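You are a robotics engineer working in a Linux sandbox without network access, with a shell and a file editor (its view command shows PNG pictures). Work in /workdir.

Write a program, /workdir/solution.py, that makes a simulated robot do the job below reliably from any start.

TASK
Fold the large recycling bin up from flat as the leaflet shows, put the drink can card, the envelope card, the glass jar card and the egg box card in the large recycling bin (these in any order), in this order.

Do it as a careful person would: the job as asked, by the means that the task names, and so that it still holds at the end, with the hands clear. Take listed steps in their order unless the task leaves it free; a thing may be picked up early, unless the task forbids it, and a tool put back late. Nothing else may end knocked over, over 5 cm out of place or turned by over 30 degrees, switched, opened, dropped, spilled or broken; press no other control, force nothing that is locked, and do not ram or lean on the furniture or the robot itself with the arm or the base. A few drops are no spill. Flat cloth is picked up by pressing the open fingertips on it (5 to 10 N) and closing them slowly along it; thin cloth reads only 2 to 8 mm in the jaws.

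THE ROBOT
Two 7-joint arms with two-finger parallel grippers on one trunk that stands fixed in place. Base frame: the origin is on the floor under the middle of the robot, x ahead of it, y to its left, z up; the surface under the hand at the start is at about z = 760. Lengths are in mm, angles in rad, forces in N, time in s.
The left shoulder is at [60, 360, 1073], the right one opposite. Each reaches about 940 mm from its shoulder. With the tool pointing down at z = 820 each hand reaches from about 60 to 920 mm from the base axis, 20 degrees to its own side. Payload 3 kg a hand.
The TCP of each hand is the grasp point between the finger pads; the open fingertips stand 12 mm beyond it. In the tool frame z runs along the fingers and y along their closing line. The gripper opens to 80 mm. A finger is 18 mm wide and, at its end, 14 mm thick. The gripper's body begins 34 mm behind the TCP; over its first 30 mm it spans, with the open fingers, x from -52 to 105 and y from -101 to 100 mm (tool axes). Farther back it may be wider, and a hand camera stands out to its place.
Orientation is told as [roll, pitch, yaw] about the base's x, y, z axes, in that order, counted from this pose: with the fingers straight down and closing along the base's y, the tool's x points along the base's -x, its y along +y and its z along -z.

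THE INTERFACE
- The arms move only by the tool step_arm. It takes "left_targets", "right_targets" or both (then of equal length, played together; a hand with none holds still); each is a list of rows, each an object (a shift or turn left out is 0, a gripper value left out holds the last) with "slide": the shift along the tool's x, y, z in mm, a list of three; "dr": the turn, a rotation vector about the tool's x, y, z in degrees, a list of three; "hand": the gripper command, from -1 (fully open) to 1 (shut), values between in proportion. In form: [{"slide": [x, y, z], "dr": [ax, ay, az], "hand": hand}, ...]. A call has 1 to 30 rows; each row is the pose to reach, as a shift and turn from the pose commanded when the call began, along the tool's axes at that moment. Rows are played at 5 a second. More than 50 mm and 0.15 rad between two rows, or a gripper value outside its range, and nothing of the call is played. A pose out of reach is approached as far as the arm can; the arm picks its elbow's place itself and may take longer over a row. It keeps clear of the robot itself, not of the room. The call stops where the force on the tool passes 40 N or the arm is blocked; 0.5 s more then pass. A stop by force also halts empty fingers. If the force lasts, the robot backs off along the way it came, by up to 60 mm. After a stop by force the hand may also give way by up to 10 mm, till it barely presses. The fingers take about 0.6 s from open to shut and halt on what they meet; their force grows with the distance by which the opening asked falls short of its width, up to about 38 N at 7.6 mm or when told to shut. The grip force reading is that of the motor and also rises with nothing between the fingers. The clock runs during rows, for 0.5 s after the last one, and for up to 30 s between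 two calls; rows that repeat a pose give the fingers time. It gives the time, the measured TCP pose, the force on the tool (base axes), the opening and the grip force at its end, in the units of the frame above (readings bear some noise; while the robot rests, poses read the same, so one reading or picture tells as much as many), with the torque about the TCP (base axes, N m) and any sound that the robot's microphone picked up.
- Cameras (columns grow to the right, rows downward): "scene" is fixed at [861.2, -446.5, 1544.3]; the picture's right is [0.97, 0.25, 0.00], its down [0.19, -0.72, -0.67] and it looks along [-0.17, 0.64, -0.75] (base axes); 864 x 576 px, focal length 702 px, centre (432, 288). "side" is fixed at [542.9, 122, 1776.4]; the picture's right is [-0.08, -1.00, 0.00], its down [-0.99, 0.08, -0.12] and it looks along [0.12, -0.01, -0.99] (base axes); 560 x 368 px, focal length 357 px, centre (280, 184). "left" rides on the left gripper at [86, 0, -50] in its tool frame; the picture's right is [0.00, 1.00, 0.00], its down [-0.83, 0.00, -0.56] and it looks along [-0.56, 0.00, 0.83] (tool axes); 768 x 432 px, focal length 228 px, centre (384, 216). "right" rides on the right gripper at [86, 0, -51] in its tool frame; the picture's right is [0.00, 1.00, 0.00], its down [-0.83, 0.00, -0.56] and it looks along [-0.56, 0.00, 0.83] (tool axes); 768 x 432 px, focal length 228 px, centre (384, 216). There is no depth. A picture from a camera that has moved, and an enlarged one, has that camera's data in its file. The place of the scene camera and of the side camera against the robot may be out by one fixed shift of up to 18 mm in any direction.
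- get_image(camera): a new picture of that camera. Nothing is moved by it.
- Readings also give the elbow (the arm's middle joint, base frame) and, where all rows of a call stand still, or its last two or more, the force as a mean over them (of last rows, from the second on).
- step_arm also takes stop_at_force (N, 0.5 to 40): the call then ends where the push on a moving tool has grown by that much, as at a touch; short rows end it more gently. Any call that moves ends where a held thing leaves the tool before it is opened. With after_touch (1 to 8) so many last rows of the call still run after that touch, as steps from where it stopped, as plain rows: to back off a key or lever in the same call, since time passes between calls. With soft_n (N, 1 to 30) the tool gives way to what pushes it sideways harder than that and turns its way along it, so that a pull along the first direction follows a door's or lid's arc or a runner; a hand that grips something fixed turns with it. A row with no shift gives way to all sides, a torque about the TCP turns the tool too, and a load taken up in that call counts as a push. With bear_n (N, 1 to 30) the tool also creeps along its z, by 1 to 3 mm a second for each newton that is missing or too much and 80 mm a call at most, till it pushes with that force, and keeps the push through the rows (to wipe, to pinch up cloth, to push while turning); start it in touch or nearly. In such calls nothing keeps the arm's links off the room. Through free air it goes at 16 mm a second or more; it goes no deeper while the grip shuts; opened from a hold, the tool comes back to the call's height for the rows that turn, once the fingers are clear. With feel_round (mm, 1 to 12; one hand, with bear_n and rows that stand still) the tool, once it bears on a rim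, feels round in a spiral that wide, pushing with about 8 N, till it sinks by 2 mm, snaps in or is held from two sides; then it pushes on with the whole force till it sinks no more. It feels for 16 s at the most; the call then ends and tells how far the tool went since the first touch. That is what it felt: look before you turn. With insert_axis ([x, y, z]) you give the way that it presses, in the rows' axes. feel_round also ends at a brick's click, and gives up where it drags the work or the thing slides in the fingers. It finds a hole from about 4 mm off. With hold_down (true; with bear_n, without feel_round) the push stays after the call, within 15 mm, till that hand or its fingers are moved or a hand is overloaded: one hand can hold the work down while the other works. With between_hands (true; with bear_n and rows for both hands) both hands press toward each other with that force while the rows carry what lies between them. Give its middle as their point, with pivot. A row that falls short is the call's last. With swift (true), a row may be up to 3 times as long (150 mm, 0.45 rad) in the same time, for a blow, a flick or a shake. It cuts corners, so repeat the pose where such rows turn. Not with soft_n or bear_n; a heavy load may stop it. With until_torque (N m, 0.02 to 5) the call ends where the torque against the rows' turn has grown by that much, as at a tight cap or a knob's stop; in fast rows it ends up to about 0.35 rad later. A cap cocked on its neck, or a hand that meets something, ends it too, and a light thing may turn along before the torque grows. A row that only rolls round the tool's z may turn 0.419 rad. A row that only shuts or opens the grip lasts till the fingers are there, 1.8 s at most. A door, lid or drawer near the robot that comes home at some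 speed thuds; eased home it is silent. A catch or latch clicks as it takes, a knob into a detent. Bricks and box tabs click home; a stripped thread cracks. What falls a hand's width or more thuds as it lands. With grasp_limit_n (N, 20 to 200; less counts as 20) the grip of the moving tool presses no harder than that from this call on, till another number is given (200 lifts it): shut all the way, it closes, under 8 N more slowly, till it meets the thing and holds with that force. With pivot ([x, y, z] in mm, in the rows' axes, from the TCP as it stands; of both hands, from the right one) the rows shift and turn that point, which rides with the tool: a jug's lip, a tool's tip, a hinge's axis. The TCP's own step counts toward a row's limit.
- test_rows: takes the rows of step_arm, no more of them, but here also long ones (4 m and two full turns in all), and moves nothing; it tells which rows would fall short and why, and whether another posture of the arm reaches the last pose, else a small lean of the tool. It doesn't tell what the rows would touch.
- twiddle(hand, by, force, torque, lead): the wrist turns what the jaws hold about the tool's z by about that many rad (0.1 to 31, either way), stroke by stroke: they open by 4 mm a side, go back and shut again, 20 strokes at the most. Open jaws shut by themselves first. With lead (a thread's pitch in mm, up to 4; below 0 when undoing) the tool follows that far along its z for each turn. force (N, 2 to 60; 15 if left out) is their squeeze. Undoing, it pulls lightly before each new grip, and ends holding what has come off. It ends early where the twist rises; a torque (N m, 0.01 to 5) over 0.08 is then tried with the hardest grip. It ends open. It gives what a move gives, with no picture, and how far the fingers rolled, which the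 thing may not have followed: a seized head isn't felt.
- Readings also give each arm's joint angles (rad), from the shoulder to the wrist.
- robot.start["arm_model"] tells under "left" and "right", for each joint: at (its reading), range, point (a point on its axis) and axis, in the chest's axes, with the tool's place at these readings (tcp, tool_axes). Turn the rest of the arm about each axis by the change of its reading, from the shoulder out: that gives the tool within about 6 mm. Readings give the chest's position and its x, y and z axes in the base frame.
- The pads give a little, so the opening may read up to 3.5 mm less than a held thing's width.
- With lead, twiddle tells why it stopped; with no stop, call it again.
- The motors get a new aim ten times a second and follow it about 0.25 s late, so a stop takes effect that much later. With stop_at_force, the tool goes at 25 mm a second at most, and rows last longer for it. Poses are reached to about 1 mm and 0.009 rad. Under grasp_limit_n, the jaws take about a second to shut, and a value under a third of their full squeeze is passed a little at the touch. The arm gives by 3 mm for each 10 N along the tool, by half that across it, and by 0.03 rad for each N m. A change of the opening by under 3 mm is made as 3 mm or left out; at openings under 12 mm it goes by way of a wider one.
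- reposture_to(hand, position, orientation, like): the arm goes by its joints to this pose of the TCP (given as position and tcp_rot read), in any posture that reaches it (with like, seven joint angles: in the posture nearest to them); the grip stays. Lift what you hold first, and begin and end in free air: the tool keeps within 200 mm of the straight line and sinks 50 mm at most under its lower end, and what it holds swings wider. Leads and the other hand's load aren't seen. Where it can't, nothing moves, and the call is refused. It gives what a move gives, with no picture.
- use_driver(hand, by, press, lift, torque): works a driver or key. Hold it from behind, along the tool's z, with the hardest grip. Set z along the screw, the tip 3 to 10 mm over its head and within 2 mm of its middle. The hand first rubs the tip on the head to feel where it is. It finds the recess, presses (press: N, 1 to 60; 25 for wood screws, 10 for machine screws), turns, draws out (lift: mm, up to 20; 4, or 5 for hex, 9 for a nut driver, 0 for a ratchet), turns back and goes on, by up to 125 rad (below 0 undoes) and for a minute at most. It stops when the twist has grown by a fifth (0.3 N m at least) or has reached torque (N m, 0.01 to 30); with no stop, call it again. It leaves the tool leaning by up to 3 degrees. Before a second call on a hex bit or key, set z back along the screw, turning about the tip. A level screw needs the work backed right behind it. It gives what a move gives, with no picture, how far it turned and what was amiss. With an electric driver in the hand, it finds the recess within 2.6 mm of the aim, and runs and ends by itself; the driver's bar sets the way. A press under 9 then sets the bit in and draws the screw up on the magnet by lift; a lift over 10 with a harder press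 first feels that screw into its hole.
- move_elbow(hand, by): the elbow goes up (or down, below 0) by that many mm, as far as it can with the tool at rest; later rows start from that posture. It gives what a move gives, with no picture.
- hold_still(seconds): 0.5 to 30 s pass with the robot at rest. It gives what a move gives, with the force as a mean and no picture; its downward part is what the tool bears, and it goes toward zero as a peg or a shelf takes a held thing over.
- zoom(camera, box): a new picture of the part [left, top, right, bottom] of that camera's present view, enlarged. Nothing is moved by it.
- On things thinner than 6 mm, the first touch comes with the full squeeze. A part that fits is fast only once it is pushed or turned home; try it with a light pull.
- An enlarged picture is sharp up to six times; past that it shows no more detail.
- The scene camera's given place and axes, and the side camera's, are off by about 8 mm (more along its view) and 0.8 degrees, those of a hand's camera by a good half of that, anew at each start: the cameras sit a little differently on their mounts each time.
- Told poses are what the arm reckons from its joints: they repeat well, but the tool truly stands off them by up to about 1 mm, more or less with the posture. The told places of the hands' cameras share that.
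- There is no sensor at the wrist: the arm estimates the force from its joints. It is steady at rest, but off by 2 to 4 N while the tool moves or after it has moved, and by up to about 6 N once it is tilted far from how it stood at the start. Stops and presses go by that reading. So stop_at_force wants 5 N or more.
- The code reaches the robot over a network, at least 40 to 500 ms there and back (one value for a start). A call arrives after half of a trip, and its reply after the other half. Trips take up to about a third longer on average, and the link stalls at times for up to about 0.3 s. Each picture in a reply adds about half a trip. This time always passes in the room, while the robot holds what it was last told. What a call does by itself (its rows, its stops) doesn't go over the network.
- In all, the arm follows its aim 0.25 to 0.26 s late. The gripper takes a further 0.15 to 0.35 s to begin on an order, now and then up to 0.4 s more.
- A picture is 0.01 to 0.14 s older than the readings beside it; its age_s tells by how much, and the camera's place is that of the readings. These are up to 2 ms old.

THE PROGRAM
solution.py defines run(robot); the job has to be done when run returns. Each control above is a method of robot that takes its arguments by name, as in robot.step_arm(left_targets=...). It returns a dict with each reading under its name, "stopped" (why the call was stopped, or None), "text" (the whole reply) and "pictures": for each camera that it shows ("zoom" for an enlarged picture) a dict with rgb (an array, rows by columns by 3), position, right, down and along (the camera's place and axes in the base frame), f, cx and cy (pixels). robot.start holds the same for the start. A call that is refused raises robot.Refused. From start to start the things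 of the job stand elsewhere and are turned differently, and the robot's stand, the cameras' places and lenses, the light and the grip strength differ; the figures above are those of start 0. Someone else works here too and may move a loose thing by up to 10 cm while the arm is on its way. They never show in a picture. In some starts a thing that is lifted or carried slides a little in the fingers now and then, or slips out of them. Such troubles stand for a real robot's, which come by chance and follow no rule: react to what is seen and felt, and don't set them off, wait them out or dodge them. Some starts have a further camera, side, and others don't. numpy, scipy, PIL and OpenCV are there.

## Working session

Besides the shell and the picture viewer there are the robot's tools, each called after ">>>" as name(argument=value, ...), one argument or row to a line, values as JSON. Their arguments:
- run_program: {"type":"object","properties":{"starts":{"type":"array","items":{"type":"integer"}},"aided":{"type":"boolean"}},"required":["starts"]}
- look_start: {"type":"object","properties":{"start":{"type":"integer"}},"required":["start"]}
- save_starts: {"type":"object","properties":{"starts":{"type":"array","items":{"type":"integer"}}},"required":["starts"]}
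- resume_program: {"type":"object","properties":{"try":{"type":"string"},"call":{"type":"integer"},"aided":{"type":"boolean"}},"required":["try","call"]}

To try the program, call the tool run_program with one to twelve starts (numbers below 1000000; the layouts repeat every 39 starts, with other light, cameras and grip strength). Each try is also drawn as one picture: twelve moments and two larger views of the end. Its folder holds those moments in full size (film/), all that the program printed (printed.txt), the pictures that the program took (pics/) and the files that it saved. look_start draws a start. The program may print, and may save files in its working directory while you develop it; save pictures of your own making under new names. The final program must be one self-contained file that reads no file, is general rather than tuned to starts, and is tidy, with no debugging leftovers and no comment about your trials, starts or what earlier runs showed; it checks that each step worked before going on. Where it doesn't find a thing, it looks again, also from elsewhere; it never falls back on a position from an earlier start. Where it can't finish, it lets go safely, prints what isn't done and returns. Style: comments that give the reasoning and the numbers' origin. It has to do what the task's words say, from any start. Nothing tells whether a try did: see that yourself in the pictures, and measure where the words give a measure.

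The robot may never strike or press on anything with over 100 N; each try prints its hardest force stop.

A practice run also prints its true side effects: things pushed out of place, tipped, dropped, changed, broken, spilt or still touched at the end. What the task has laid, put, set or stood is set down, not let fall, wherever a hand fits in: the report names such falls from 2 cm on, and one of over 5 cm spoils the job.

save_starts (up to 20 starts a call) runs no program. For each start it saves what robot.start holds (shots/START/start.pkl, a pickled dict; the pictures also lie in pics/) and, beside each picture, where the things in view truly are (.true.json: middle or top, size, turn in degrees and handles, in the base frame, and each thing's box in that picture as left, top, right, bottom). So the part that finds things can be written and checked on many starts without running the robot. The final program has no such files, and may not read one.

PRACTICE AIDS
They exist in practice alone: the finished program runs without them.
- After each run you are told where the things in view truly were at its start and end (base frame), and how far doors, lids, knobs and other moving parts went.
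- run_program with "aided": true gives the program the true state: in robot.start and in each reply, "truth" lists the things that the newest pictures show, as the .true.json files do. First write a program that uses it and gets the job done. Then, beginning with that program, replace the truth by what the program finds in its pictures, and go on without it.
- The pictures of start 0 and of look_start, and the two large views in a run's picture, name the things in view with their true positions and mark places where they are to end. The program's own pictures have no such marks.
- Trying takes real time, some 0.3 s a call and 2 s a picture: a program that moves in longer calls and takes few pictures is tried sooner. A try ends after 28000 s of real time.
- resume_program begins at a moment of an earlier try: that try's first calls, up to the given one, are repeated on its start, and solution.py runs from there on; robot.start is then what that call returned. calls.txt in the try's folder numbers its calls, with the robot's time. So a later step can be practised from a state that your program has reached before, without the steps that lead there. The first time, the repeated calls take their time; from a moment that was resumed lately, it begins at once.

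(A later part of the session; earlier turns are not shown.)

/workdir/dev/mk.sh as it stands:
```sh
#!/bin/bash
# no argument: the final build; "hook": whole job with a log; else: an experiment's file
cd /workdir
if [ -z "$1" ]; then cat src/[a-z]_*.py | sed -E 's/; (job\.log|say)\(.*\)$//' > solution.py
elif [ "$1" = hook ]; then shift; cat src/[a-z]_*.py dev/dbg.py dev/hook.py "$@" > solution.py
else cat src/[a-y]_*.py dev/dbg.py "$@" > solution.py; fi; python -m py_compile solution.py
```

```bash
cd /workdir && cat src/c_hand.py src/d_place.py
```

```text
# ------------------------------------------------------------------------------------- hands

REACH = 710.0       # from shoulder to wrist; at 719 the arm is straight and its elbow may flip


class Hand:
    """One arm, moved by poses in the base frame: (position, tool axes, opening or None)."""

    def __init__(self, robot, name, readings):
        self.robot, self.name = robot, name
        self.readings = readings        # the newest of all readings, shared by both hands
        self.outward = LEFT if name == "left" else -LEFT
        self.shoulder = 60 * AHEAD + 360 * self.outward + 1073 * UP
        self.mount = np.zeros(6)
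        self.clicked = False

    @property
    def position(self):
        return np.array(self.readings[self.name + "_position"], float)

    @property
    def axes(self):
        turn = Rotation.from_euler("xyz", self.readings[self.name + "_tcp_rot"])
        return turn.as_matrix() @ pointing_down(-AHEAD)

    @property
    def width(self):
        return self.readings[self.name + "_width"]

    @property
    def load(self):
        """With how much force the hand presses down."""
        return self.readings[self.name + "_force"][2]

    def note(self, reply):
        self.readings.update(reply)
        self.clicked |= "click" in str(reply.get("heard", ""))
        return reply

    def view(self):
        return View(self.robot.get_image(camera=self.name)["pictures"][self.name], self.mount)

    def close_up(self, view, points):
        """An enlarged view of these points; `view` is the hand's present one."""
        pixels, size = view.project(points), np.array(view.rgb.shape[1::-1])
        low, high = pixels.min(0), pixels.max(0)
        half = size * max((high - low) / size) / 2
        box = np.clip([(low + high) / 2 - half, (low + high) / 2 + half], 0, size).round().astype(int)
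        return View(self.robot.zoom(camera=self.name, box=box.ravel().tolist())["pictures"]["zoom"], self.mount)

    def wait(self, seconds):
        self.note(self.robot.hold_still(seconds=seconds))

    def excess(self, position, axes, opening=None):
        """By how much a pose is out of reach. The wrist is 207 behind the TCP, 88 off its axis."""
        arm = position - 207 * axes[:, 2] - self.shoulder
        along = arm @ axes[:, 2]
        return math.hypot(math.sqrt(arm @ arm - along ** 2) - 88, along) - REACH

    def row(self, position, axes, opening):
        inward = (self.shoulder - position) * (1, 1, 0)
        position = position + inward / np.linalg.norm(inward) * max(0.0, self.excess(position, axes))
        turn = Rotation.from_matrix(self.axes.T @ axes).as_rotvec(degrees=True)
        row = {"slide": ((position - self.position) @ self.axes).tolist(), "dr": turn.tolist()}
        if opening is not None:
            row["hand"] = float(np.clip(1 - 2 * opening / OPEN, -1, 1))
        return row

    def play(self, poses, holding=False, **options):
        """Go through poses, five a second."""
        poses = list(poses)
        while poses:
            poses[:1] = self.line(poses[:1], mm=48, degrees=8.5)     # the most that a row may do
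            rows = [self.row(*pose) for pose in poses[:30]]
            stop = self.note(self.robot.step_arm(**{self.name + "_targets": rows}, **options))["stopped"]
            if stop and "held thing left" in stop and not holding:
                # Card that folds away under the fingers sets this off as well, so go on.
                poses = poses[max(1, int(stop.split()[3]) - 1):]
            elif stop:
                raise Halted(f"the {self.name} hand was {stop}")
            elif "bear_n" not in options and np.linalg.norm(self.position - poses[len(rows) - 1][0]) > 10:
                raise Halted(f"the {self.name} hand fell short")
            else:
                poses = poses[30:]

    def lean_and_yaw(self, axes):
        """The tool's lean (a level rotation vector) and its yaw, unwrapped to the wrist's range."""
        axis = np.cross(-UP, axes[:, 2])
        lean = axis * math.atan2(np.linalg.norm(axis), -axes[2, 2]) / (np.linalg.norm(axis) + 1e-12)
        x, y, _ = -Rotation.from_rotvec(-lean).apply(axes[:, 0])
        middle = -62 * self.outward[1]
        return np.append(np.degrees(lean), middle + wrap(math.degrees(math.atan2(y, x)) - middle))

    def turn_from(self, axes):
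        """How far the hand has turned about the vertical from these axes."""
        return self.lean_and_yaw(self.axes)[3] - self.lean_and_yaw(axes)[3]

    def line(self, poses, mm=40.0, degrees=7.5):
        """Poses along straight lines from where the hand is through the given ones."""
        position, angles, path = self.position, self.lean_and_yaw(self.axes), []
        for goal, axes, opening in poses:
            shift, turn = goal - position, self.lean_and_yaw(axes) - angles
            for share in steps(0, 1, 1 / max(1, np.linalg.norm(shift) / mm, np.linalg.norm(turn) / degrees)):
                now = angles + turn * share
                lean = Rotation.from_rotvec(now[:3], degrees=True).as_matrix()
                path.append((position + shift * share, lean @ turned(UP, now[3]) @ pointing_down(-AHEAD), opening))
            position, angles = goal, angles + turn
        return path

    def go(self, *poses, mm=40.0, **options):
        self.play(self.line(poses, mm), **options)

    def approach(self, *poses, **options):
        """Go as far as the hand can; tell whether it arrived."""
        try:
            self.go(*poses, **options)
        except Halted:
            return False
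        return True

    def shifted(self, shift, opening=None):
        return self.position + shift, self.axes, opening

    def pinch(self, position, axes):
        """Shut the fingers at this pose and tell how wide they stay."""
        self.play([(position, axes, 0)] * 4)
        return self.width

    def touch_down(self, depth):
        """Sink slowly till the fingertips meet something; tell whether they did."""
        return not self.approach(self.shifted(-UP * depth), mm=1.5, stop_at_force=6)

    def let_go(self):
        """Open, and draw back along the fingers till they are clear of the bin."""
        self.approach(*[self.shifted(0, max(self.width, 36))] * 3)
        self.approach(self.shifted(-90 * self.axes[:, 2]))


def backs_off(step):
    """If the hand is halted in this step it lets go, and the step gives None."""
    @functools.wraps(step)
    def guarded(hand, *arguments, **options):
        try:
            return step(hand, *arguments, **options)
        except Halted:
            hand.let_go()
            return None
    return guarded


def by_edge(point, axes, side, opening=0.0):
    """The pose that puts the fingertips' outer edge on the given side at this point."""
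    across = math.copysign(opening / 2 + FINGER, axes[:, 1] @ side)
    return point - axes @ (0, across, TIP), axes, opening


# ----------------------------------------------------------------------------------- finding

SEARCH_X, SEARCH_Y = np.arange(250.0, 1050.0, 4.0), np.arange(-650.0, 750.0, 4.0)


def park(hand):
    """Out of the other arm's way, high over the room between the robot and the table."""
    hand.approach(hand.shifted(UP * max(0.0, TABLE + 140 - hand.position[2])),
                  (370 * AHEAD + 520 * hand.outward + 1040 * UP, pointing_down(-AHEAD), None))


def find(thing, hand):
    """Find a flat thing from high above, from further places if need be."""
    for ahead, aside in ((480, 300), (480, 170), (630, 300), (630, 170), (480, 450)):
        hand.approach((ahead * AHEAD + aside * hand.outward + 1040 * UP, pointing_down(-AHEAD), 0))
        view = hand.view()
        thing.state.update(x=ahead + 150.0, y=(aside - 120) * hand.outward[1])
        if thing.search(view, SEARCH_X, SEARCH_Y, range(0, 180, 4)) > 0.55:
            thing.fit([view])
            return
    raise Trouble(f"I can't see the {thing.name}")


def calibrate(thing, hand):
    """View a thing from three sides: that tells its place and how the camera sits on the hand.

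    The hand also steps aside between them, or a twisted camera would look like a twisted thing.
    """
    for _ in attempts(3, f"my views of the {thing.name} don't agree"):
        views = []
        for yaw, aside in ((0, -50), (-80, 50), (-160, -50)):
            side = turned(UP, yaw * hand.outward[1]) @ -AHEAD
            position = thing.frame.at(0, 0, 210) + 30 * (side - AHEAD) + aside * hand.outward
            hand.approach((position, pointing_down(side), 0))
            views.append(hand.view())
        thing.fit(views[:1], mounts=[hand.mount], reaches=(16, 8, 4))
        if thing.fit(views, mounts=[hand.mount], reaches=(16, 8, 4, 2)) > 0.55:
            return views
        hand.mount[:] = 0       # it was moved between the views
        find(thing, hand)


def bare_strip(views, y):
    """The x of the table's near edge and of the game board's: the steps to and from its blue."""
    xs, ys = np.arange(200.0, 1050.0), np.arange(y - 300, y + 300, 4.0)
    colours = [view.sample(view.project(table_grid(xs, ys))) for view in views]
    bare = np.mean([is_blue(rgb) | is_green(rgb) for rgb in colours], axis=(0, 2))
    step = np.correlate(bare, np.repeat([-1.0, 1.0], 12), "valid") / 12
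    edge = step[:550].argmax()
    if step[edge] < 0.25:
        raise Trouble("I can't see the table's edge")
    return xs[edge + 12], xs[edge + 12 + 250 + step[edge + 250:].argmin()]


def locate(thing, hand, pose, scans=None):
    """Measure a thing from pose(frame), with the hinges in scans ({name: angles to try}).

    If it isn't where it should be, it is searched for, and then measured from its new place.
    """
    def match(view):
        thing.fit([view], reaches=(24, 12, 6))
        for hinge, angles in (scans or {}).items():
            thing.scan(view, hinge, angles)
        return thing.fit([view], sorted({*thing.loose_hinges(), *(scans or {})})) > 0.55

    height = 0
    for _ in attempts(5, f"I have lost sight of the {thing.name}"):
        position, axes, opening = pose(thing.frame)
        hand.approach((position + UP * height, axes, opening))
        view, before, (x, y, yaw) = hand.view(), dict(thing.state), thing.place
        if not match(view):
            thing.state.update(before)
            near = np.arange(-400.0, 400.0, 4.0)
            thing.search(view, x + near, y + near, yaw + np.arange(-90, 91, 5))
            if not match(view):
                thing.state.update(before)
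                height += 40
                continue
        if np.linalg.norm(thing.place - (x, y, yaw)) < 20:
            return view
        height = 0


# ---------------------------------------------------------------------- laying the blank out

def track_blank(job):
    """See where the left hand's last stroke has taken the blank."""
    hand, blank = job.left, job.bin
    x, y = (hand.position[:2] + blank.place[:2]) / 2
    hand.approach((np.array([x - 20, y, TABLE + 200]), pointing_down(LEFT), 0))
    view = hand.view()
    if blank.search(view, SEARCH_X, SEARCH_Y, range(0, 180, 4)) < 0.6 or blank.fit([view]) < 0.5:
        find(blank, hand)


@backs_off
def slide_fingertip(hand, points, pace=8):
    """Set the shut fingers' tip down at the first point and slide it lightly through the others."""
    axes = pointing_down(LEFT, -AHEAD, 15)      # leaning, it reaches further and has one known low edge
    poses = [by_edge(point, axes, -AHEAD) for point in points]
    start = poses[0][0]
    hand.go((start + UP * 70, axes, 0), (start + UP * 9, axes, 0))
    if hand.touch_down(14):
        level = UP * (hand.position[2] - start[2])
        path = hand.line([(position + level, axes, 0) for position, _, _ in poses[1:]], pace)
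        hand.play([hand.shifted(0)] * 3 + path, bear_n=5, insert_axis=(-UP @ axes).tolist())
    hand.go(hand.shifted(UP * 60, 0))


def clearance(thing, holder, shift):
    """How near a thing comes to the holder on this shift."""
    corners = [plate[0] for plate in thing.plates().values()]
    rim = np.vstack([c + (np.roll(c, 1, 0) - c) * share for c in corners for share in np.arange(0, 1, 0.1)])
    return min((np.abs(holder.frame.local(rim + shift * share)[:, :2]) - (95, 50)).max(1).min()
               for share in np.linspace(0, 1, 12))


def drag(job, routes, gain, pace=8):
    """Drag the blank on the first route that clears the holder; tell by what share it followed."""
    blank, middle = job.bin, job.bin.frame.origin
    room = min(clearance(blank, job.holder, 0 * UP), 15) - 2
    shift = next((route for route in routes if clearance(blank, job.holder, route) > room), routes[-1])
    shift = shift * min(1.0, 150 / np.linalg.norm(shift))
    start = middle - gain * shift / 6       # the fingertip slips forward on the floor panel
    start[0] = min(start[0], job.board - 90); say("drag", seen(blank), shift, pace)
    slide_fingertip(job.left, [start, start + gain * shift], pace)
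    track_blank(job)
    return (blank.frame.origin - middle) @ shift / (shift @ shift)


def pull_off_board(job):
    """Draw the blank off the game board briskly, like a tablecloth, so that cards under it stay."""
    for _ in range(4):
        overlap = job.bin.corners()[:, 0].max() - job.board
        way = min(overlap + 80, job.bin.state["x"] - job.edge - 50)
        if way < 35:
            return
        drag(job, [-way * AHEAD, way * (LEFT / 2 - AHEAD), 60 * LEFT], 1.1, pace=38)


def lying_cards(view, xs, ys, least, height=0.0):
    """A frame for each card that lies at this height and shows `least` mm2 within these bounds."""
    points = table_grid(xs, ys, height + 3)
    rgb = view.sample(view.project(points)) + 1
    # Against the table, white has 1.5 times its red and 0.7 of its blue; wood has 0.5 of its blue.
    red, green, blue = np.moveaxis(rgb / np.median(rgb[is_blue(rgb)], 0), -1, 0)
    white = ((red > 1.3 * green) & (blue > 0.6 * green)).astype(np.uint8)
    white = cv2.morphologyEx(white, cv2.MORPH_OPEN, np.ones((2, 2), np.uint8))
    count, labels = cv2.connectedComponents(cv2.morphologyEx(white, cv2.MORPH_CLOSE, np.ones((9, 9), np.uint8)))

    def boxed(patch, yaw):      # how much of the bounds a box round the patch takes in
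        own, every = (part[..., :2] @ turned(UP, yaw)[:2, :2] for part in (patch, points))
        return np.sum(((every >= own.min(0)) & (every <= own.max(0))).all(-1))

    cards = []
    for patch in (points[labels == label] for label in range(1, count)):
        if least < len(patch) < 1100:
            yaw = min(range(-90, 0, 3), key=functools.partial(boxed, patch))
            x, y, _ = turned(UP, yaw) @ ((patch @ turned(UP, yaw)).min(0) + 13.5)   # white is 24 to 30 wide
            cards.append(Frame(x, y, wrap(yaw, 90), height))
    return cards


def take_by_edges(hand, card, axes):
    """Pinch a lying card gently by two edges, a millimetre over the table; tell whether it came."""
    position = card.at(0, 0, TIP)
    hand.approach((position + UP * 80, axes, 44), (position + UP * 40, axes, 44))
    if hand.approach((position + UP * 6, axes, 44), mm=5, stop_at_force=8) and hand.touch_down(9):
        hand.approach(*[hand.shifted(UP, 0)] * 8, grasp_limit_n=20)
    hand.approach(hand.shifted(UP * 10))
    return 26 < hand.width < 32


def put_strays_back(job):
    """Put back cards that have come along with the blank; they follow it by 70 at the most."""
    hand, y = job.left, job.bin.state["y"]
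    hand.approach((np.array([job.board - 40, y, TABLE + 150]), pointing_down(-AHEAD), 0))
    for card in lying_cards(hand.view(), job.board + np.arange(-90, -4), y + np.arange(-180, 180), 80):
        axes = pointing_down(-card.u); say("stray", card.origin, np.degrees(np.arctan2(card.u[1], card.u[0])))
        if hand.excess(card.at(0, 0, TIP) + 32 * AHEAD, axes) < 0:
            if take_by_edges(hand, card, axes):
                hand.approach(hand.shifted(32 * AHEAD))
                hand.touch_down(13)
            hand.approach(*[hand.shifted(UP, 40)] * 3, hand.shifted(UP * 70, 40), grasp_limit_n=200)


def swing_points(frame, turn):
    """Where to push on the far flap's side for this turn, which way, and the point it turns about."""
    side = math.copysign(1, frame.v @ AHEAD)
    end = -math.copysign(1, turn) * side
    reach = 47.5 + 9 * abs(frame.v @ LEFT)      # the flap's half width and the finger's
    return frame.at(150 * end, side * reach), -side * frame.v, frame.at(-78 * end, 0)


def swing(job, turn):
    """Turn the blank by pushing the side of its far flap toward the robot."""
    touch, way, pivot = swing_points(job.bin.frame, turn); say("swing", seen(job.bin), turn)
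    arc = [pivot + turned(UP, angle) @ (touch - pivot) for angle in steps(0, turn, 1.8)]
    slide_fingertip(job.left, [touch - 8 * way, touch] + arc)
    track_blank(job)


def work_place(job):
    """The nearest place (x, y, yaw) for folding, and whether the bin stands near enough to it.

    At 82 from the table's edge the near wall overhangs it, and both arms reach best. Where that
    would cramp the left arm, the bin goes to 140, with room for a finger on the table beside it.
    To the right, the hand that holds the flap down (245 from the middle) has to clear the holder.
    """
    ahead = job.edge + (82 if job.edge > 430 else 140)
    least = max(job.holder.corners()[:, 1].max() + 245, 170)
    most = max(least + 24, 250)
    x, y, yaw = job.bin.place
    return (np.array([ahead, np.clip(y, least + 12, most - 12), 90]),
            abs(x - ahead) < 14 and least < y < most and abs(yaw - 90) < 7)


def lay_out(job):
    """Bring the flat blank lengthwise in front of the robot, by drags and swings."""
    blank = job.bin
    if blank.corners()[:, 0].max() > job.board - 30:
        pull_off_board(job)
        put_strays_back(job)
    gain = 1.1      # stroke per shift: the fingertip grips the blank little better than the table does
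    for _ in attempts(16, "the blank won't go where I can fold it"):
        blank.state["yaw"] %= 180
        frame, (goal, ready) = blank.frame, work_place(job)
        if ready:
            return
        turn, shift = 90 - blank.state["yaw"], Frame(*goal).origin - frame.origin
        if abs(turn) >= 7:
            # Start the swing where it will end at the work place, with the finger off the board.
            touch, _, pivot = swing_points(frame, turn)
            shift = shift - (turned(UP, turn) - np.eye(3)) @ (frame.origin - pivot)
            spare = min(job.board - 45 - touch[0], 850 - touch[0])
            shift[0] = min(shift[0], spare - 12)
            shift[1] = max(shift[1], job.holder.corners()[:, 1].max() + 235 - frame.origin[1])
            ready = spare > 0 and -25 < shift[0] < 40 and -90 < shift[1] < 15
        if ready:
            swing(job, float(np.clip(turn, -50, 50)))
        else:
            followed = drag(job, [shift, LEFT * max(shift[1], 30)], gain)
            gain = float(np.clip(gain / max(followed, 0.1), 1.0, 1.6))
```

```bash
cd /workdir && cat src/e_fold.py
```

```text
# ----------------------------------------------------------------------------------- folding
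# The creases spring back by some 70 degrees, so every panel is bent well past its place. The right
# hand keeps the bin from sliding, the left one folds and, between its steps, measures the bin.

END_WALL = 73.4     # the middle of a finished end wall, along u


def over_end(frame):
    return frame.at(110, 0, 150), pointing_down(frame.u), OPEN


def stand_back(job):
    """Take the left hand out of the right one's way."""
    job.left.approach((job.bin.frame.at(230, 0, 150), pointing_down(job.bin.frame.u), OPEN))


def measure(job, scans=None):
    return locate(job.bin, job.left, over_end, scans)


@backs_off
def pinch_wall(hand, position, axes, opening, least):
    """Come down astride a wall and pinch it; tell whether the fingers stay `least` apart."""
    if np.linalg.norm(hand.position - position) > 12:
        hand.go(hand.shifted(UP * max(0.0, TABLE + 105 - hand.position[2]), opening),
                (position + UP * (TABLE + 105 - position[2]), axes, opening))
    hand.go((position, axes, opening), mm=15)
    return hand.pinch(position, axes) > least


@backs_off
def slide_bin(hand, box, goal, grip, tipped=None):
    """Slide the bin to a place (x, y, yaw) by a grip, holding it in the pose `tipped` on the way."""
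    start, frame = box.place, box.frame

    def at(share, pose):
        now = Frame(*(start + (goal - start) * share))
        return now.at(*frame.local(pose[0])), now.axes @ frame.axes.T @ pose[1], 0

    shares = steps(0, 1, 1 / max(1, np.linalg.norm((goal - start)[:2]) / 20, abs(goal[2] - start[2]) / 7.5))
    try:
        hand.play([at(share, tipped or grip) for share in (0, 0, *shares)] + [at(1, grip)] * 2, holding=True)
    finally:        # the bin has come as far as the hand has
        turn = hand.turn_from(grip[1])
        x, y, _ = hand.position + turned(UP, turn) @ (frame.origin - grip[0])
        box.state.update(x=x, y=y, yaw=start[2] + turn)


@backs_off
def hold_flap_down(hand, frame):
    """Press the idle end flap on the table with two wide-set fingertips, so it can't turn."""
    for lean in range(3, 16):       # as upright as the reach allows, for the camera to clear the cards
        axes = pointing_down(-frame.u, -frame.u, lean)
        position = frame.at(-152, 0, SHEET) - TIP * axes[:, 2]
        if hand.excess(position, axes) < -2:
            break
    hand.go((position + UP * 110, axes, 76), (position + UP * 7, axes, 76))
    hand.touch_down(12)
    hand.play([(hand.position, axes, 76)] * 6, bear_n=25, hold_down=True, insert_axis=(-UP @ axes).tolist())


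@backs_off
def raise_wall(hand, frame, side):
    """Push on a long wall's edge, carry it up by friction, and hold it bent over till it sets."""
    outward, hinge = frame.v * side, frame.at(-5, WALL_HINGE * side, SHEET / 2)
    axes = pointing_down(frame.u, -outward, 2)

    def finger(out, up):
        return by_edge(hinge + outward * out + UP * up, axes, -outward)

    def at(angle):      # the wall is 56 long: 53 presses on its edge, 44 to 48 lie on its face
        if angle <= 90:
            return finger((53 - ramp(angle, 0, 45)) * cos(angle), low + 52 * sin(angle) - 8 * ramp(angle, 50, 80))
        radius = 44 + 4 * ramp(angle, 90, 140)
        return finger(radius * cos(angle) + sin(angle), radius * sin(angle) - cos(angle))

    hand.go(finger(64, 90), finger(64, 3))
    hand.touch_down(9)      # beyond the table's edge it touches nothing and ends below the wall
    low = hand.position[2] - finger(64, 0)[0][2] + 0.2
    hand.play(hand.line([at(0)], mm=3) + [at(angle) for angle in (0, 2, 4, 7, 10, 14, 18, *steps(18, 160, 8))])
    hand.wait(8)
    hand.play([at(angle) for angle in steps(160, 80, 15)] + [finger(25, 45), finger(25, 90)])


@backs_off
def crease_ear(hand, frame, side):
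    """Bend an ear to and fro between nearly shut fingers, which puts no load on its wall."""
    outward, hinge = frame.v * side, frame.at(EAR_HINGE, 53 * side, 22 + TIP)

    def at(angle, opening, shift=0):
        return (hinge + 35 * (frame.u * cos(angle) - outward * sin(angle)) + shift,
                turned(UP, -side * angle) @ pointing_down(-side * frame.u), opening)

    hand.go(at(0, 40, UP * 60 + outward * 5), at(0, 40, outward * 5))
    hand.play([at(0, 5)] * 3)
    hand.approach(*[at(angle, 5) for angle in steps(0, 135, 8.4)])
    # Even if it was halted the hand goes back on its arc: opened there, it would push the wall out.
    back = steps(abs(hand.turn_from(at(0, 5)[1])), 80, 8.4)
    hand.play([at(angle, 5) for angle in back] + [at(80, 25, UP * up) for up in (0, 0, 30, 60)])


def wall_grip(box):
    """A grip on the near wall that leans away from the working end and clears the other."""
    frame = box.frame
    return frame.at(-50 if box.state["outer-"] > 45 else -60, 52, 45), pointing_down(-frame.u, -frame.u, 25)


def grip_near_wall(job):
    """Take the measured bin by its near wall, bring it to the work place and measure it there."""
    hand = job.right
    for _ in attempts(3, "I can't get hold of the bin's wall"):
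        position, axes = wall_grip(job.bin)
        if pinch_wall(hand, position, axes, 40, 0.7):       # one layer reads 1.5
            goal, near = work_place(job)
            if not near:
                slide_bin(hand, job.bin, goal, (position, axes))
            measure(job)
            if np.linalg.norm(hand.position - wall_grip(job.bin)[0]) < 8:
                return
        hand.let_go()
        measure(job)


@backs_off
def fold_ear(hand, frame, side):
    """Sweep an ear inward with one finger and pinch it flat on its wall; tell whether it was there."""
    axes, opening = pointing_down(frame.u), 32

    def at(angle, up=0):    # the inner finger's corner runs along the ear's outer face, 15 over the floor
        radius = 38 if angle <= 90 else 24 + 8 * ramp(angle, 90, 140)
        u = EAR_HINGE + radius * cos(angle) + sin(angle) + 9
        v = WALL_HINGE - radius * sin(angle) + cos(angle) + FINGER * (angle <= 90) + opening / 2
        return frame.at(u, side * v, 15 + TIP + up), axes, opening

    hand.go(at(-20, 55), at(-20))
    hand.play([at(angle) for angle in (*steps(-20, 40, 8), *steps(40, 150, 10))])
    pinch = frame.at(EAR_HINGE - 24, side * 50, 15 + TIP)
    doubled = hand.pinch(pinch, axes) > 3       # ear and wall read 4 to 6, the wall alone 1.5
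    hand.play([(pinch, axes, opening)] * 3 + [at(angle) for angle in (140, 120, 100, 85, 75)]
              + [at(75, 30), at(75, 60)])
    return doubled


@backs_off
def tip_up(hand, box):
    """Tip the bin 45 degrees over the end flap's crease, so that the flap then stands off the table.

    The bin is drawn back meanwhile: the flap trails, and the arm stays within its reach.
    """
    frame, grip, axes = box.frame, hand.position, hand.axes
    crease = frame.at(END_HINGE, 0, SHEET / 2)

    def at(angle):
        turn = turned(frame.v, angle)
        return (crease + turn @ (grip - crease) + UP * 2 * ramp(angle, 0, 10) - frame.u * draw * max(0, angle - 5),
                turn @ axes, 0)

    for draw in np.arange(4.0, 6.1, 0.5):
        if hand.excess(*at(45)) < 0:
            break
    hand.play([at(angle) for angle in (*steps(0, 45, 5), *steps(45, 0, 5), 0)], holding=True)
    hand.play([hand.shifted(0, 30)] * 4)        # let it settle, in case it slid in the fingers


def astride(frame, inner, outer, up):
    """The fingers on either side of the end wall: their inner faces along u, and their tips' height."""
    return frame.at((inner + outer) / 2, 0, up + TIP), pointing_down(frame.v), outer - inner


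def roll_flap(hand, frame):
    """Raise the straight end flap with the inner finger, and roll it over the ears."""
    length = END_EDGE - END_HINGE

    def finger(out, up, v=0.0):
        return by_edge(frame.at(END_HINGE + out, v, SHEET / 2 + up), pointing_down(frame.v), -frame.u, OPEN)

    def raising(angle):     # under the flap's tip, beside its tab at first
        return finger(length * cos(angle) + sin(angle), max(5, length * sin(angle) - 30 + 14 * ramp(angle, 15, 75)),
                      25 - 25 * ramp(angle, 45, 90))

    def rolling(angle):     # round the top crease, 58 over the floor
        return finger(45 * cos(angle) + sin(angle) - 2.4 * ramp(angle, 90, 135), 58 + 45 * sin(angle) - cos(angle))

    hand.go(finger(length + 9, 90, 25), finger(length + 9, 5, 25))
    hand.play([raising(angle) for angle in steps(5, 50, 5)])
    hand.play([raising(angle) for angle in steps(50, 90, 6)] + [rolling(angle) for angle in steps(90, 180, 8)])
    hand.play([astride(frame, 42, 122, 54)] + [astride(frame, 42, outer, 49) for outer in (122, 108, 94, 84, 79)])


def gather_flap(hand, frame):
    """Push a flap that has sprung open, still curled, up again; leaning, the inner finger clears it."""
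    def finger(u, up, opening):
        return by_edge(frame.at(u, 0, up), pointing_down(frame.v, frame.u, 30), frame.u, opening)

    hand.go(finger(138, 90, OPEN), finger(138, 25, OPEN))
    hand.go(finger(91, 38, OPEN), mm=8)
    hand.play([finger(91, 40, opening) for opening in (70, 60, 50, 42)])
    hand.go(astride(frame, 42, 79, 49), mm=8)


def press_tab(hand, frame):
    """Bring the tab over its slot with the fingers, then bear on the wall's top with the palm.

    In this order, since a loaded tab sticks on the floor. The wall is 6.8 thick; squeezed, its
    layers can't slide, so the fingers stop just short of that.
    """
    def closing(opening, up):
        return astride(frame, END_WALL - opening / 2, END_WALL + opening / 2, up)

    for gap in (7.2, 6.6, 7.8):
        hand.play([closing(12, 17)] * 2 + [closing(gap, 17)] * 6)
        hand.play([closing(gap, up) for up in (15, 14, 13)])
        for opening in (gap, 14, 0, 14):
            hand.play([hand.shifted(0, opening)] * 7, bear_n=18); say("press", opening, frame.local(hand.position), hand.width)
            if hand.clicked:
                return


@backs_off
def fold_end(hand, box):
    """Fold the end flap in, from whatever shape it is in, and press it home."""
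    frame = box.frame
    if box.state["outer+"] > 80:
        hand.go(astride(frame, 58, 88, 80))
        hand.go(astride(frame, 58, 88, 20), mm=5, stop_at_force=8)
    else:
        curled = box.state["top+"] + box.state["inner+"] > 65
        (gather_flap if curled else roll_flap)(hand, frame)
        hand.play([astride(frame, inner, 79, up) for inner, up in ((43, 44), (43, 39), (43, 34), (46, 28), (50, 22))])
        hand.play([astride(frame, inner, 78, 20) for inner in (54, 58, 62, 66)])
    press_tab(hand, frame)


def end_is_shut(job):
    """Look down on the end at +u. Unlocked, its flap has sprung out over the table and is measured."""
    hand, box = job.left, job.bin
    hand.approach((box.frame.at(END_WALL, 0, 120), pointing_down(box.frame.v), OPEN))
    view = hand.view()
    beyond = view.sample(view.project(box.frame.grid(np.arange(92, 108), np.arange(-30, 31), 0)))
    shut = is_green(beyond).mean() < 0.3; say("beyond %.2f" % is_green(beyond).mean())
    hinges = ("outer+", "top+", "inner+")
    box.state.update(zip(hinges, (90.0, 94.0, 85.0) if shut else (48.0, 35.0, 55.0)))
    if not shut:
        measure(job, {hinge: range(0, 61, 10) for hinge in hinges})
    return shut


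def move_by_end(job, end, goal):
    """Pinch a finished end wall and slide the bin to a place, its other end tipped off the table."""
    hand, box = job.left, job.bin
    for _ in attempts(4, "I can't move the bin by its end wall"):
        frame = box.frame
        position, axes = frame.at(END_WALL * end, 0, 30), pointing_down(frame.v * end)
        if pinch_wall(hand, position, axes, 30, 3):     # three layers read 6
            heel, tip = frame.at(77 * end, 0), turned(frame.v, 3 * end)
            slide_bin(hand, box, goal, (position, axes), (heel + tip @ (position - heel) + UP, tip @ axes))
        hand.let_go()
        measure(job)
        if np.linalg.norm(box.place - goal) < 12:
            return


def hold_blank(job):
    """Have the right hand hold the blank down, unless it still does; tell whether it is in place."""
    if job.right.load < 12:
        stand_back(job)
        hold_flap_down(job.right, job.bin.frame)
        measure(job); job.log("held")
    return np.linalg.norm(job.bin.frame.local(job.right.position)[:2] - (-153, 0)) < 10


def raise_walls(job):
    """Stand both long walls up, and loosen the far ear while its wall still has no other support."""
    left, right, box = job.left, job.right, job.bin
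    for _ in attempts(3, "I can't hold the blank down"):
        lay_out(job)
        calibrate(box, left)
        if hold_blank(job):
            break
        right.let_go()       # the blank was moved while the hand was on its way
        park(right)
    for side in (1, -1):
        wall = "wall" + sign_name(side)
        box.state.update({"ear" + sign_name(end, side): -13.0 for end in (1, -1)})      # they splay as it bends
        for _ in attempts(4, "a long wall won't stay up"):
            raise_wall(left, box.frame, side)
            measure(job, {wall: range(0, 131, 10)}); job.log(wall)
            hold_blank(job)
            if box.state[wall] > 80:
                break
    crease_ear(left, box.frame, -1)
    box.state["ear+-"] = 65.0
    right.let_go()
    measure(job); job.log("fork")


def fold_ears(job):
    for side in (-1, 1):
        ear = "ear+" + sign_name(side)
        for _ in attempts(3, "an ear won't fold in"):
            doubled = fold_ear(job.left, job.bin.frame, side)
            if doubled:
                job.bin.state[ear] = 90.0
            measure(job); job.log("ear %s" % doubled)
            if doubled:
                break


def close_end(job):
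    """Fold the ears and the flap of the end at +u, and see that it stays shut."""
    left, right, box = job.left, job.right, job.bin
    grip_near_wall(job); job.log("gripped")
    if box.state["outer+"] < 11:
        fold_ears(job)
    for _ in attempts(7, "an end of the bin won't lock"):
        if box.state["outer+"] < 11:        # the finger needs 20 mm under the flap's tip
            stand_back(job)
            tip_up(right, box)
            box.state["outer+"] = 16.0
            measure(job, {"outer+": range(0, 41, 5)}); job.log("tipped")
            grip_near_wall(job); job.log("gripped")
            continue
        left.clicked = False
        fold_end(left, box); job.log("end %s" % left.clicked)
        left.let_go()
        if not left.clicked:
            left.wait(8)        # friction may hold an unlocked flap for some seconds
        if not end_is_shut(job):
            grip_near_wall(job); job.log("sprung")
        elif left.clicked:
            right.let_go()
            right.approach(right.shifted(-150 * box.frame.u))
            return


def start_afresh(job):
    """Let the bin settle free of both hands, and measure all the hinges that may have moved."""
    for hand in (job.left, job.right):
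        hand.let_go()
    scans = {"ear++": range(-10, 121, 10), "ear+-": range(-10, 121, 10), "outer+": range(0, 61, 10)}
    measure(job, scans); job.log("afresh")


def fold_bin(job):
    raise_walls(job)
    for second in (False, True):
        if second:
            job.bin.swap_ends()
            move_by_end(job, -1, work_place(job)[0]); job.log("turned")
        try:
            close_end(job)
        except Trouble:
            start_afresh(job)
            close_end(job)
```

```bash
cd /workdir && cat src/f_cards.py src/z_main.py; ls dev; cat dev/hook.py 2>/dev/null | head -100
```

```text
# ------------------------------------------------------------------------------------- cards
# The cards are 30 x 30 x 3 and stand 11 to 41 over the table in the holder's slots. A card's border
# tells its kind of waste: the four that are named are the recyclable ones, bordered lime green.

SLOTS = [(u, 28.0) for u in (69.0, 23.0, -23.0, -69.0)] + [(u, -28.0) for u in (46.0, 0.0, -46.0)]
SPOTS = [(10.0, -18.0), (-10.0, -18.0), (10.0, 18.0), (-10.0, 18.0)]    # where the fingers fit in the bin
CARRY = 102.0       # the TCP's height at which a card's lower edge clears the bin's rim by 12


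def facing_cards(frame):
    """The camera 130 in front of the holder, turned toward it as far as the wrist allows."""
    yaw = np.clip(77 + wrap(math.degrees(math.atan2(-frame.v[1], -frame.v[0])) - 77), -60, 215)
    side = turned(UP, yaw) @ -AHEAD
    return frame.at(0, 130, 130) - 86 * side, pointing_down(side), OPEN


def redness(job):
    """For each slot, how little red there is in its card's border, against the wood of the holder.

    Lime reads 0.6 to 0.75, yellow 0.9, and the other borders and the cards' backs read 1 or more.
    """
    view = locate(job.holder, job.right, facing_cards)
    frame = job.holder.frame
    view = job.right.close_up(view, frame.grid((-95, 95), (-40, 40), (15, 45)).reshape(-1, 3))
    wood = np.median(view.sample(view.project(frame.grid(np.arange(-80, 80), np.arange(38, 45), 18))), (0, 1))
    readings = {}
    for u, v in SLOTS:
        face = view.sample(view.project(frame.grid(u + np.arange(-19, 19, 0.5), v + 1.5, np.arange(18, 44, 0.5))))
        red, green, blue = np.moveaxis((face + 1) / wood, -1, 0)
        readings[u, v] = np.percentile(np.where(blue < green, red / green, 2), 7)   # a border fills 20 %
    return readings


def wanted_slots(job):
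    """Look at the holder from either side in turn till just four lime borders show."""
    for attempt in attempts(6, "I can't make out the four cards"):
        if attempt % 2 == 0:
            calibrate(job.holder, job.right)
        readings = redness(job); say("redness", np.array(list(readings.values())) * 100)
        fourth, fifth = sorted(readings.values())[3:5]
        if fourth < min(0.85, fifth - 0.06):
            return [slot for slot in SLOTS if readings[slot] <= fourth]
        job.holder.state["yaw"] += 180


def across(frame):
    """Tool axes for closing along a frame's v, with the camera on the side that the wrist likes."""
    return pointing_down(frame.u if frame.u @ LEFT < 0 else -frame.u)


def holds_card(hand):
    return 1.5 < hand.width < 4.5 or 27 < hand.width < 32       # 2.2 by its faces, 29 by its edges


def over_holder(frame):
    return frame.at(0, 0, 130) + 10 * across(frame)[:, 0], across(frame), OPEN


def lift_card(hand):
    hand.approach(hand.shifted(UP * 12), mm=6)
    hand.approach(hand.shifted(UP * (TABLE + CARRY - hand.position[2])))
    return holds_card(hand)


def take_from_slot(job, slot):
    """Pinch a standing card's upper 12 mm by its faces and lift it out; tell whether it came."""
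    hand, holder = job.right, job.holder
    locate(holder, hand, over_holder)
    position, axes = holder.frame.at(*slot, 29 + TIP), across(holder.frame)
    if (hand.approach((position + UP * 40, axes, 26), (position + UP * 20, axes, 26))
            and hand.approach((position, axes, 26), mm=4, stop_at_force=8)):
        hand.approach(*[(position, axes, 0)] * 4, grasp_limit_n=200)
        if not holds_card(hand):
            hand.approach(*[(position, axes, 26)] * 3)
    return lift_card(hand)


def beside_holder(holder, point, boxes=((0, 0, 95, 50),)):
    """How far a point lies outside the block, or outside boxes (u, v, half length, half width)."""
    return min(max(np.abs(holder.frame.local(point)[:2] - box[:2]) - box[2:]) for box in np.array(boxes))


def dropped_card(job):
    """Look for a card that lies on the holder, or else on the table along the way to the bin."""
    hand, holder, near = job.right, job.holder, np.arange(-120, 120)
    view, (x, y, _) = locate(holder, hand, over_holder), holder.place
    for card in lying_cards(view, x + near, y + near, 350, holder.thickness):
        if beside_holder(holder, card.origin) < 0:
            return card
    for share in (0.5, 0.0, 1.0):
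        x, y, _ = holder.place + share * (job.bin.place - holder.place)
        hand.approach((np.array([x, y, TABLE + 170]), pointing_down(-AHEAD), OPEN))
        view = hand.view()
        for card in lying_cards(view, np.arange(job.edge + 4, job.board - 55), y + 1.0 * np.arange(-150, 150), 350):
            # On the line of sight to a standing card, the holder is in the way.
            if beside_holder(holder, card.origin + (view.position - card.origin) * 0.12) > 0:
                return card
    return None


def take_dropped(job):
    """Pick a card that has slipped out of the fingers up again; tell whether it came."""
    hand, box, card = job.right, job.bin, dropped_card(job)
    if card is None:
        return False
    if box.state["y"] < card.origin[1] + 195:       # the gripper's body comes lower than the bin's rim
        park(hand)
        move_by_end(job, 1, np.array([box.state["x"], card.origin[1] + 205, 90]))
        park(job.left)
    boxes = [(*slot, 15, 1.5) for slot in SLOTS] if card.origin[2] > TABLE else [(0, 0, 95, 50)]

    def room(axes):
        return min(beside_holder(job.holder, card.origin + way * axes[:, 1], boxes) for way in (-29, 29))

    sides = [side if side @ LEFT < 0 else -side for side in (card.u, card.v)]; say("dropped", card.origin, card.u)
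    return take_by_edges(hand, card, max(map(pointing_down, sides), key=room)) & lift_card(hand)


def shortfall(hand, place):
    """By how much a hand fails to reach the farthest spot in a bin at this place."""
    frame = Frame(*place)
    return max(hand.excess(frame.at(u, v, 32), pointing_down(-frame.v)) for u in (-26, 26) for v in (-18, 18))


def bring_bin(job):
    """Slide the bin toward the holder with the left hand, till the right one reaches into it."""
    box = job.bin
    goal = np.array([job.edge + 64, box.place[1], 90])
    while shortfall(job.right, goal) > -8 and clearance(box, job.holder, Frame(*goal).origin - box.frame.origin) > 22:
        goal[1] -= 4
    park(job.right)
    move_by_end(job, 1, goal); job.log("brought")
    park(job.left)


def look_into_bin(job, v):
    """Measure the bin with the right hand over its middle line, at v."""
    def over_bin(frame):
        return frame.at(0, v, CARRY + 20), pointing_down(-frame.v), None

    view = locate(job.bin, job.right, over_bin)
    if shortfall(job.right, job.bin.place) > 8:     # it has been moved
        bring_bin(job)
        view = locate(job.bin, job.right, over_bin)
    return view


def lay_in_bin(job, spot):
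    """Stand the held card on the bin's floor and tip it over outward; tell whether it got there."""
    hand = job.right
    look_into_bin(job, 15)
    frame, (u, v), opening = job.bin.frame, spot, max(26, hand.width + 7)
    if opening > 26:        # held flat, the card needs no tipping, but the fingers need more room
        u, v = 2.5 * u, 0.6 * v
    axes, outward = pointing_down(-frame.v), frame.u * np.sign(u) * (opening == 26)
    hand.approach((frame.at(u, v, CARRY), axes, None))
    if not (holds_card(hand) and hand.approach((frame.at(u, v, 36 + TIP), axes, None))):
        return False
    hand.touch_down(19)     # deeper, the gripper's body would meet the rim
    hand.approach(*[hand.shifted(UP + outward * way, opening) for way in (0, 0, 0, 8, 12, 16, 16)])
    hand.approach(hand.shifted(UP * 70))
    return True


def floor_covered(job):
    """The area of the bin's floor that isn't green; a card adds 530 face up and 900 face down."""
    view = look_into_bin(job, 46)       # this puts the camera inside the walls
    floor = view.sample(view.project(job.bin.frame.grid(np.arange(-66, 67), np.arange(-46, 47), 4)))
    return np.sum(~is_green(floor))


def fill_bin(job):
    if shortfall(job.right, job.bin.place) > -8:
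        bring_bin(job)
    else:
        park(job.right)
        park(job.left)
    covered = 0
    for slot, spot in zip(wanted_slots(job), SPOTS):
        for _ in range(4):
            held = take_from_slot(job, slot) or take_dropped(job); job.log("taken %s" % held, 0)
            laid = held and lay_in_bin(job, spot)
            before, covered = covered, floor_covered(job); job.log("laid %s %d" % (laid, covered), 2)
            if covered > before + (100 if laid else 300):
                job.cards_left -= 1
                break


# -------------------------------------------------------------------------------- the whole job

class Job:
    """The hands, the things and what is known of the table."""

    def __init__(self, robot):
        readings = dict(robot.start)
        self.left, self.right = Hand(robot, "left", readings), Hand(robot, "right", readings)
        self.bin, self.holder = Bin(), Holder()
        self.edge = self.board = None       # the x of the table's and of the game board's near edge
        self.folded, self.cards_left = False, len(SPOTS)


def survey(job):
    find(job.holder, job.right)
    find(job.bin, job.left)
    views = calibrate(job.bin, job.left)
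    job.edge, job.board = bare_strip(views[1:], job.bin.state["y"]); job.log("survey %.0f %.0f" % (job.edge, job.board))


def run(robot):
    job = Job(robot)
    try:
        survey(job)
        fold_bin(job)
        job.folded = True
        fill_bin(job)
    except (Trouble, robot.Refused) as trouble:
        print(f"I had to stop: {trouble}.")
        if job.folded and holds_card(job.right):
            job.right.touch_down(job.right.position[2] - TABLE - TIP)
        for hand in (job.left, job.right):
            hand.let_go()
    for hand in (job.right, job.left):
        park(hand)
    if not job.folded:
        print("Not done: the bin isn't folded up, and no card is in it.")
    elif job.cards_left:
        print(f"Not done: {job.cards_left} of the four cards didn't get into the bin.")
dbg.py
e1.py
e10.py
e11.py
e12.py
e13.py
e14.py
e15.py
e16.py
e17.py
e18.py
e19.py
e2.py
e20.py
e21.py
e22.py
e23.py
e24.py
e25.py
e26.py
e27.py
e28.py
e29.py
e3.py
e30.py
e31.py
e32.py
e33.py
e34.py
e35.py
e36.py
e37.py
e38.py
e39.py
e4.py
e40.py
e41.py
e42.py
e43.py
e5.py
e6.py
e7.py
e8.py
e9.py
geom.py
hook.py
last.sh
lasts.sh
lay.json
lay.py
leaf.png
left0.png
left1.png
left2.png
lg.sh
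lg2.sh
lib.py
lime.py
mk.sh
pic.py
pr.sh
right0.png
right1.png
right2.png
sab1.py
scene0.png
scene1.png
scene2.png
sheet.py
side0.png
side1.png
side2.png
src_049
src_066
summ.py
t.png
t1.py
t2.py
t3.py
top0.png
top1.png
topdown.py
v.py
zs.py
# ---- dev only
_run=run; _Job=Job; AG=[0]; LOG=open('log.txt','w')
_f0=Thing.fit
def _fit(*a,**k):
    AG[0]=_f0(*a,**k); return AG[0]
Thing.fit=_fit
def cards(): return ' '.join('%s%s'%(k[:5],[round(x) for x in v['centre']]+[v.get('tilt')]) for k,v in TRUTH.items() if k.split()[0] in('drink','envelope','glass','egg','tea','sweet','glue') and k.endswith('card'))
class Job(_Job):
    def log(s,tag,k=1):
        r=SPY[0].last
        print(tag,'t=%.0f'%r['clock'],*['%s %s F=%s w=%.1f'%(h[0],np.array(r[h+'_position']),np.array(r[h+'_force']),r[h+'_width']) for h in('left','right')],file=LOG)
        if k==1: print('     ',seen(s.bin),'agree %.2f'%AG[0],'\n     ',true_bin(),file=LOG)
        if k==2: print('     ',s.bin.place,cards(),file=LOG)
        LOG.flush()
SPY=[]
def run(robot):
    SPY.append(Spy(robot)); _run(SPY[0])
```

```bash
cd /workdir && cat dev/dbg.py dev/sab1.py dev/lg.sh dev/lg2.sh; dev/mk.sh hook && echo ok
```

```text
# ---- dev only
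import json
np.set_printoptions(precision=1,suppress=True,linewidth=200)
TRUTH={}
def say(*a,**k): print(*a,file=globals().get('LOG'),flush=True,**k)
class Spy:
    def __init__(s,robot):
        s._r=robot; s.start=robot.start; s.Refused=robot.Refused; s.last=robot.start; s._note(robot.start)
    def _note(s,r):
        if 'clock' in r and 'left_position' in r: s.last=r
        if r.get('truth'):
            TRUTH.clear()
            for t in r['truth']: TRUTH[t['name'].replace('large recycling bin ','')+('_goal' if 'top' in t else '')]=t
        if r.get('heard'): say('  [heard %s t=%.0f]'%(r['heard'],r['clock']))
        if r.get('stopped') and 'as much as was asked' not in r['stopped']: say('  [STOP t=%.0f %s]'%(r['clock'],r['stopped'][:80]))
        for l in r['text'].split('\n'):
            if 'short' in l or 'reach' in l: say('  [t=%.0f %s]'%(r.get('clock',0),l[:200]))
        return r
    def __getattr__(s,k):
        f=getattr(s._r,k)
        return lambda **a: s._note(f(**a))
    def show(s,tag=''):
        r=s.last; print(tag,'t=%.1f'%r['clock'],*['%s p=%s F=%s w=%.1f'%(h[0],np.array(r[h+'_position']),np.array(r[h+'_force']),r[h+'_width']) for h in('left','right')])
def true_bin():
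    b=TRUTH.get('large recycling bin',{})
    return 'true %s %s %s '%(b.get('centre'),b.get('yaw'),b.get('tilt'))+' '.join('%s=%.0f'%(''.join(w[0] for w in k.split()),v['now']) for k,v in sorted(TRUTH.items()) if abs(v.get('now',0))>1.5)
def seen(b): return ' '.join('%s=%.1f'%kv for kv in b.state.items() if abs(kv[1])>1e-6)
_pt=press_tab; _n=[0]
def press_tab(hand,frame):
    _n[0]+=1
    if _n[0]==1: return
    if _n[0]==3:
        hand.play([astride(frame, END_WALL - 7, END_WALL + 7, up) for up in (17, 14)]); hand.play([hand.shifted(0,0)]*4); return
    _pt(hand,frame)
#!/bin/bash
# short view of a run's log: events only
cd /workdir; for d in runs/$1*; do echo "== $d"; grep -v '^      ' $d/log.txt | grep -v "held thing left.*the commanded pose i" | sed -E 's/ l \[.* r \[/ r [/; s/ F=\[[^]]*\]//' | cut -c1-${2:-150} | awk '/^  \[(t=|STOP)/ {printf "\n%s\n",$0; next} {sub(/ r \[.*/,""); printf "%s; ",$0} END {print ""}'; cat $d/printed.txt | tail -3; done; date
#!/bin/bash
# compact log with seen/true states: lg2.sh 059_start25 [from-pattern]
cd /workdir; sed -E 's/ l \[.*//; s/^ +//' runs/$1/log.txt | grep -v "held thing left" | awk -v p="${2:-.}" '$0~p{f=1} f' | sed -E 's/ear-[+-]=-13.0 //g; s/\.[0-9]( |$)/\1/g' | cut -c1-${3:-170}
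ok
```

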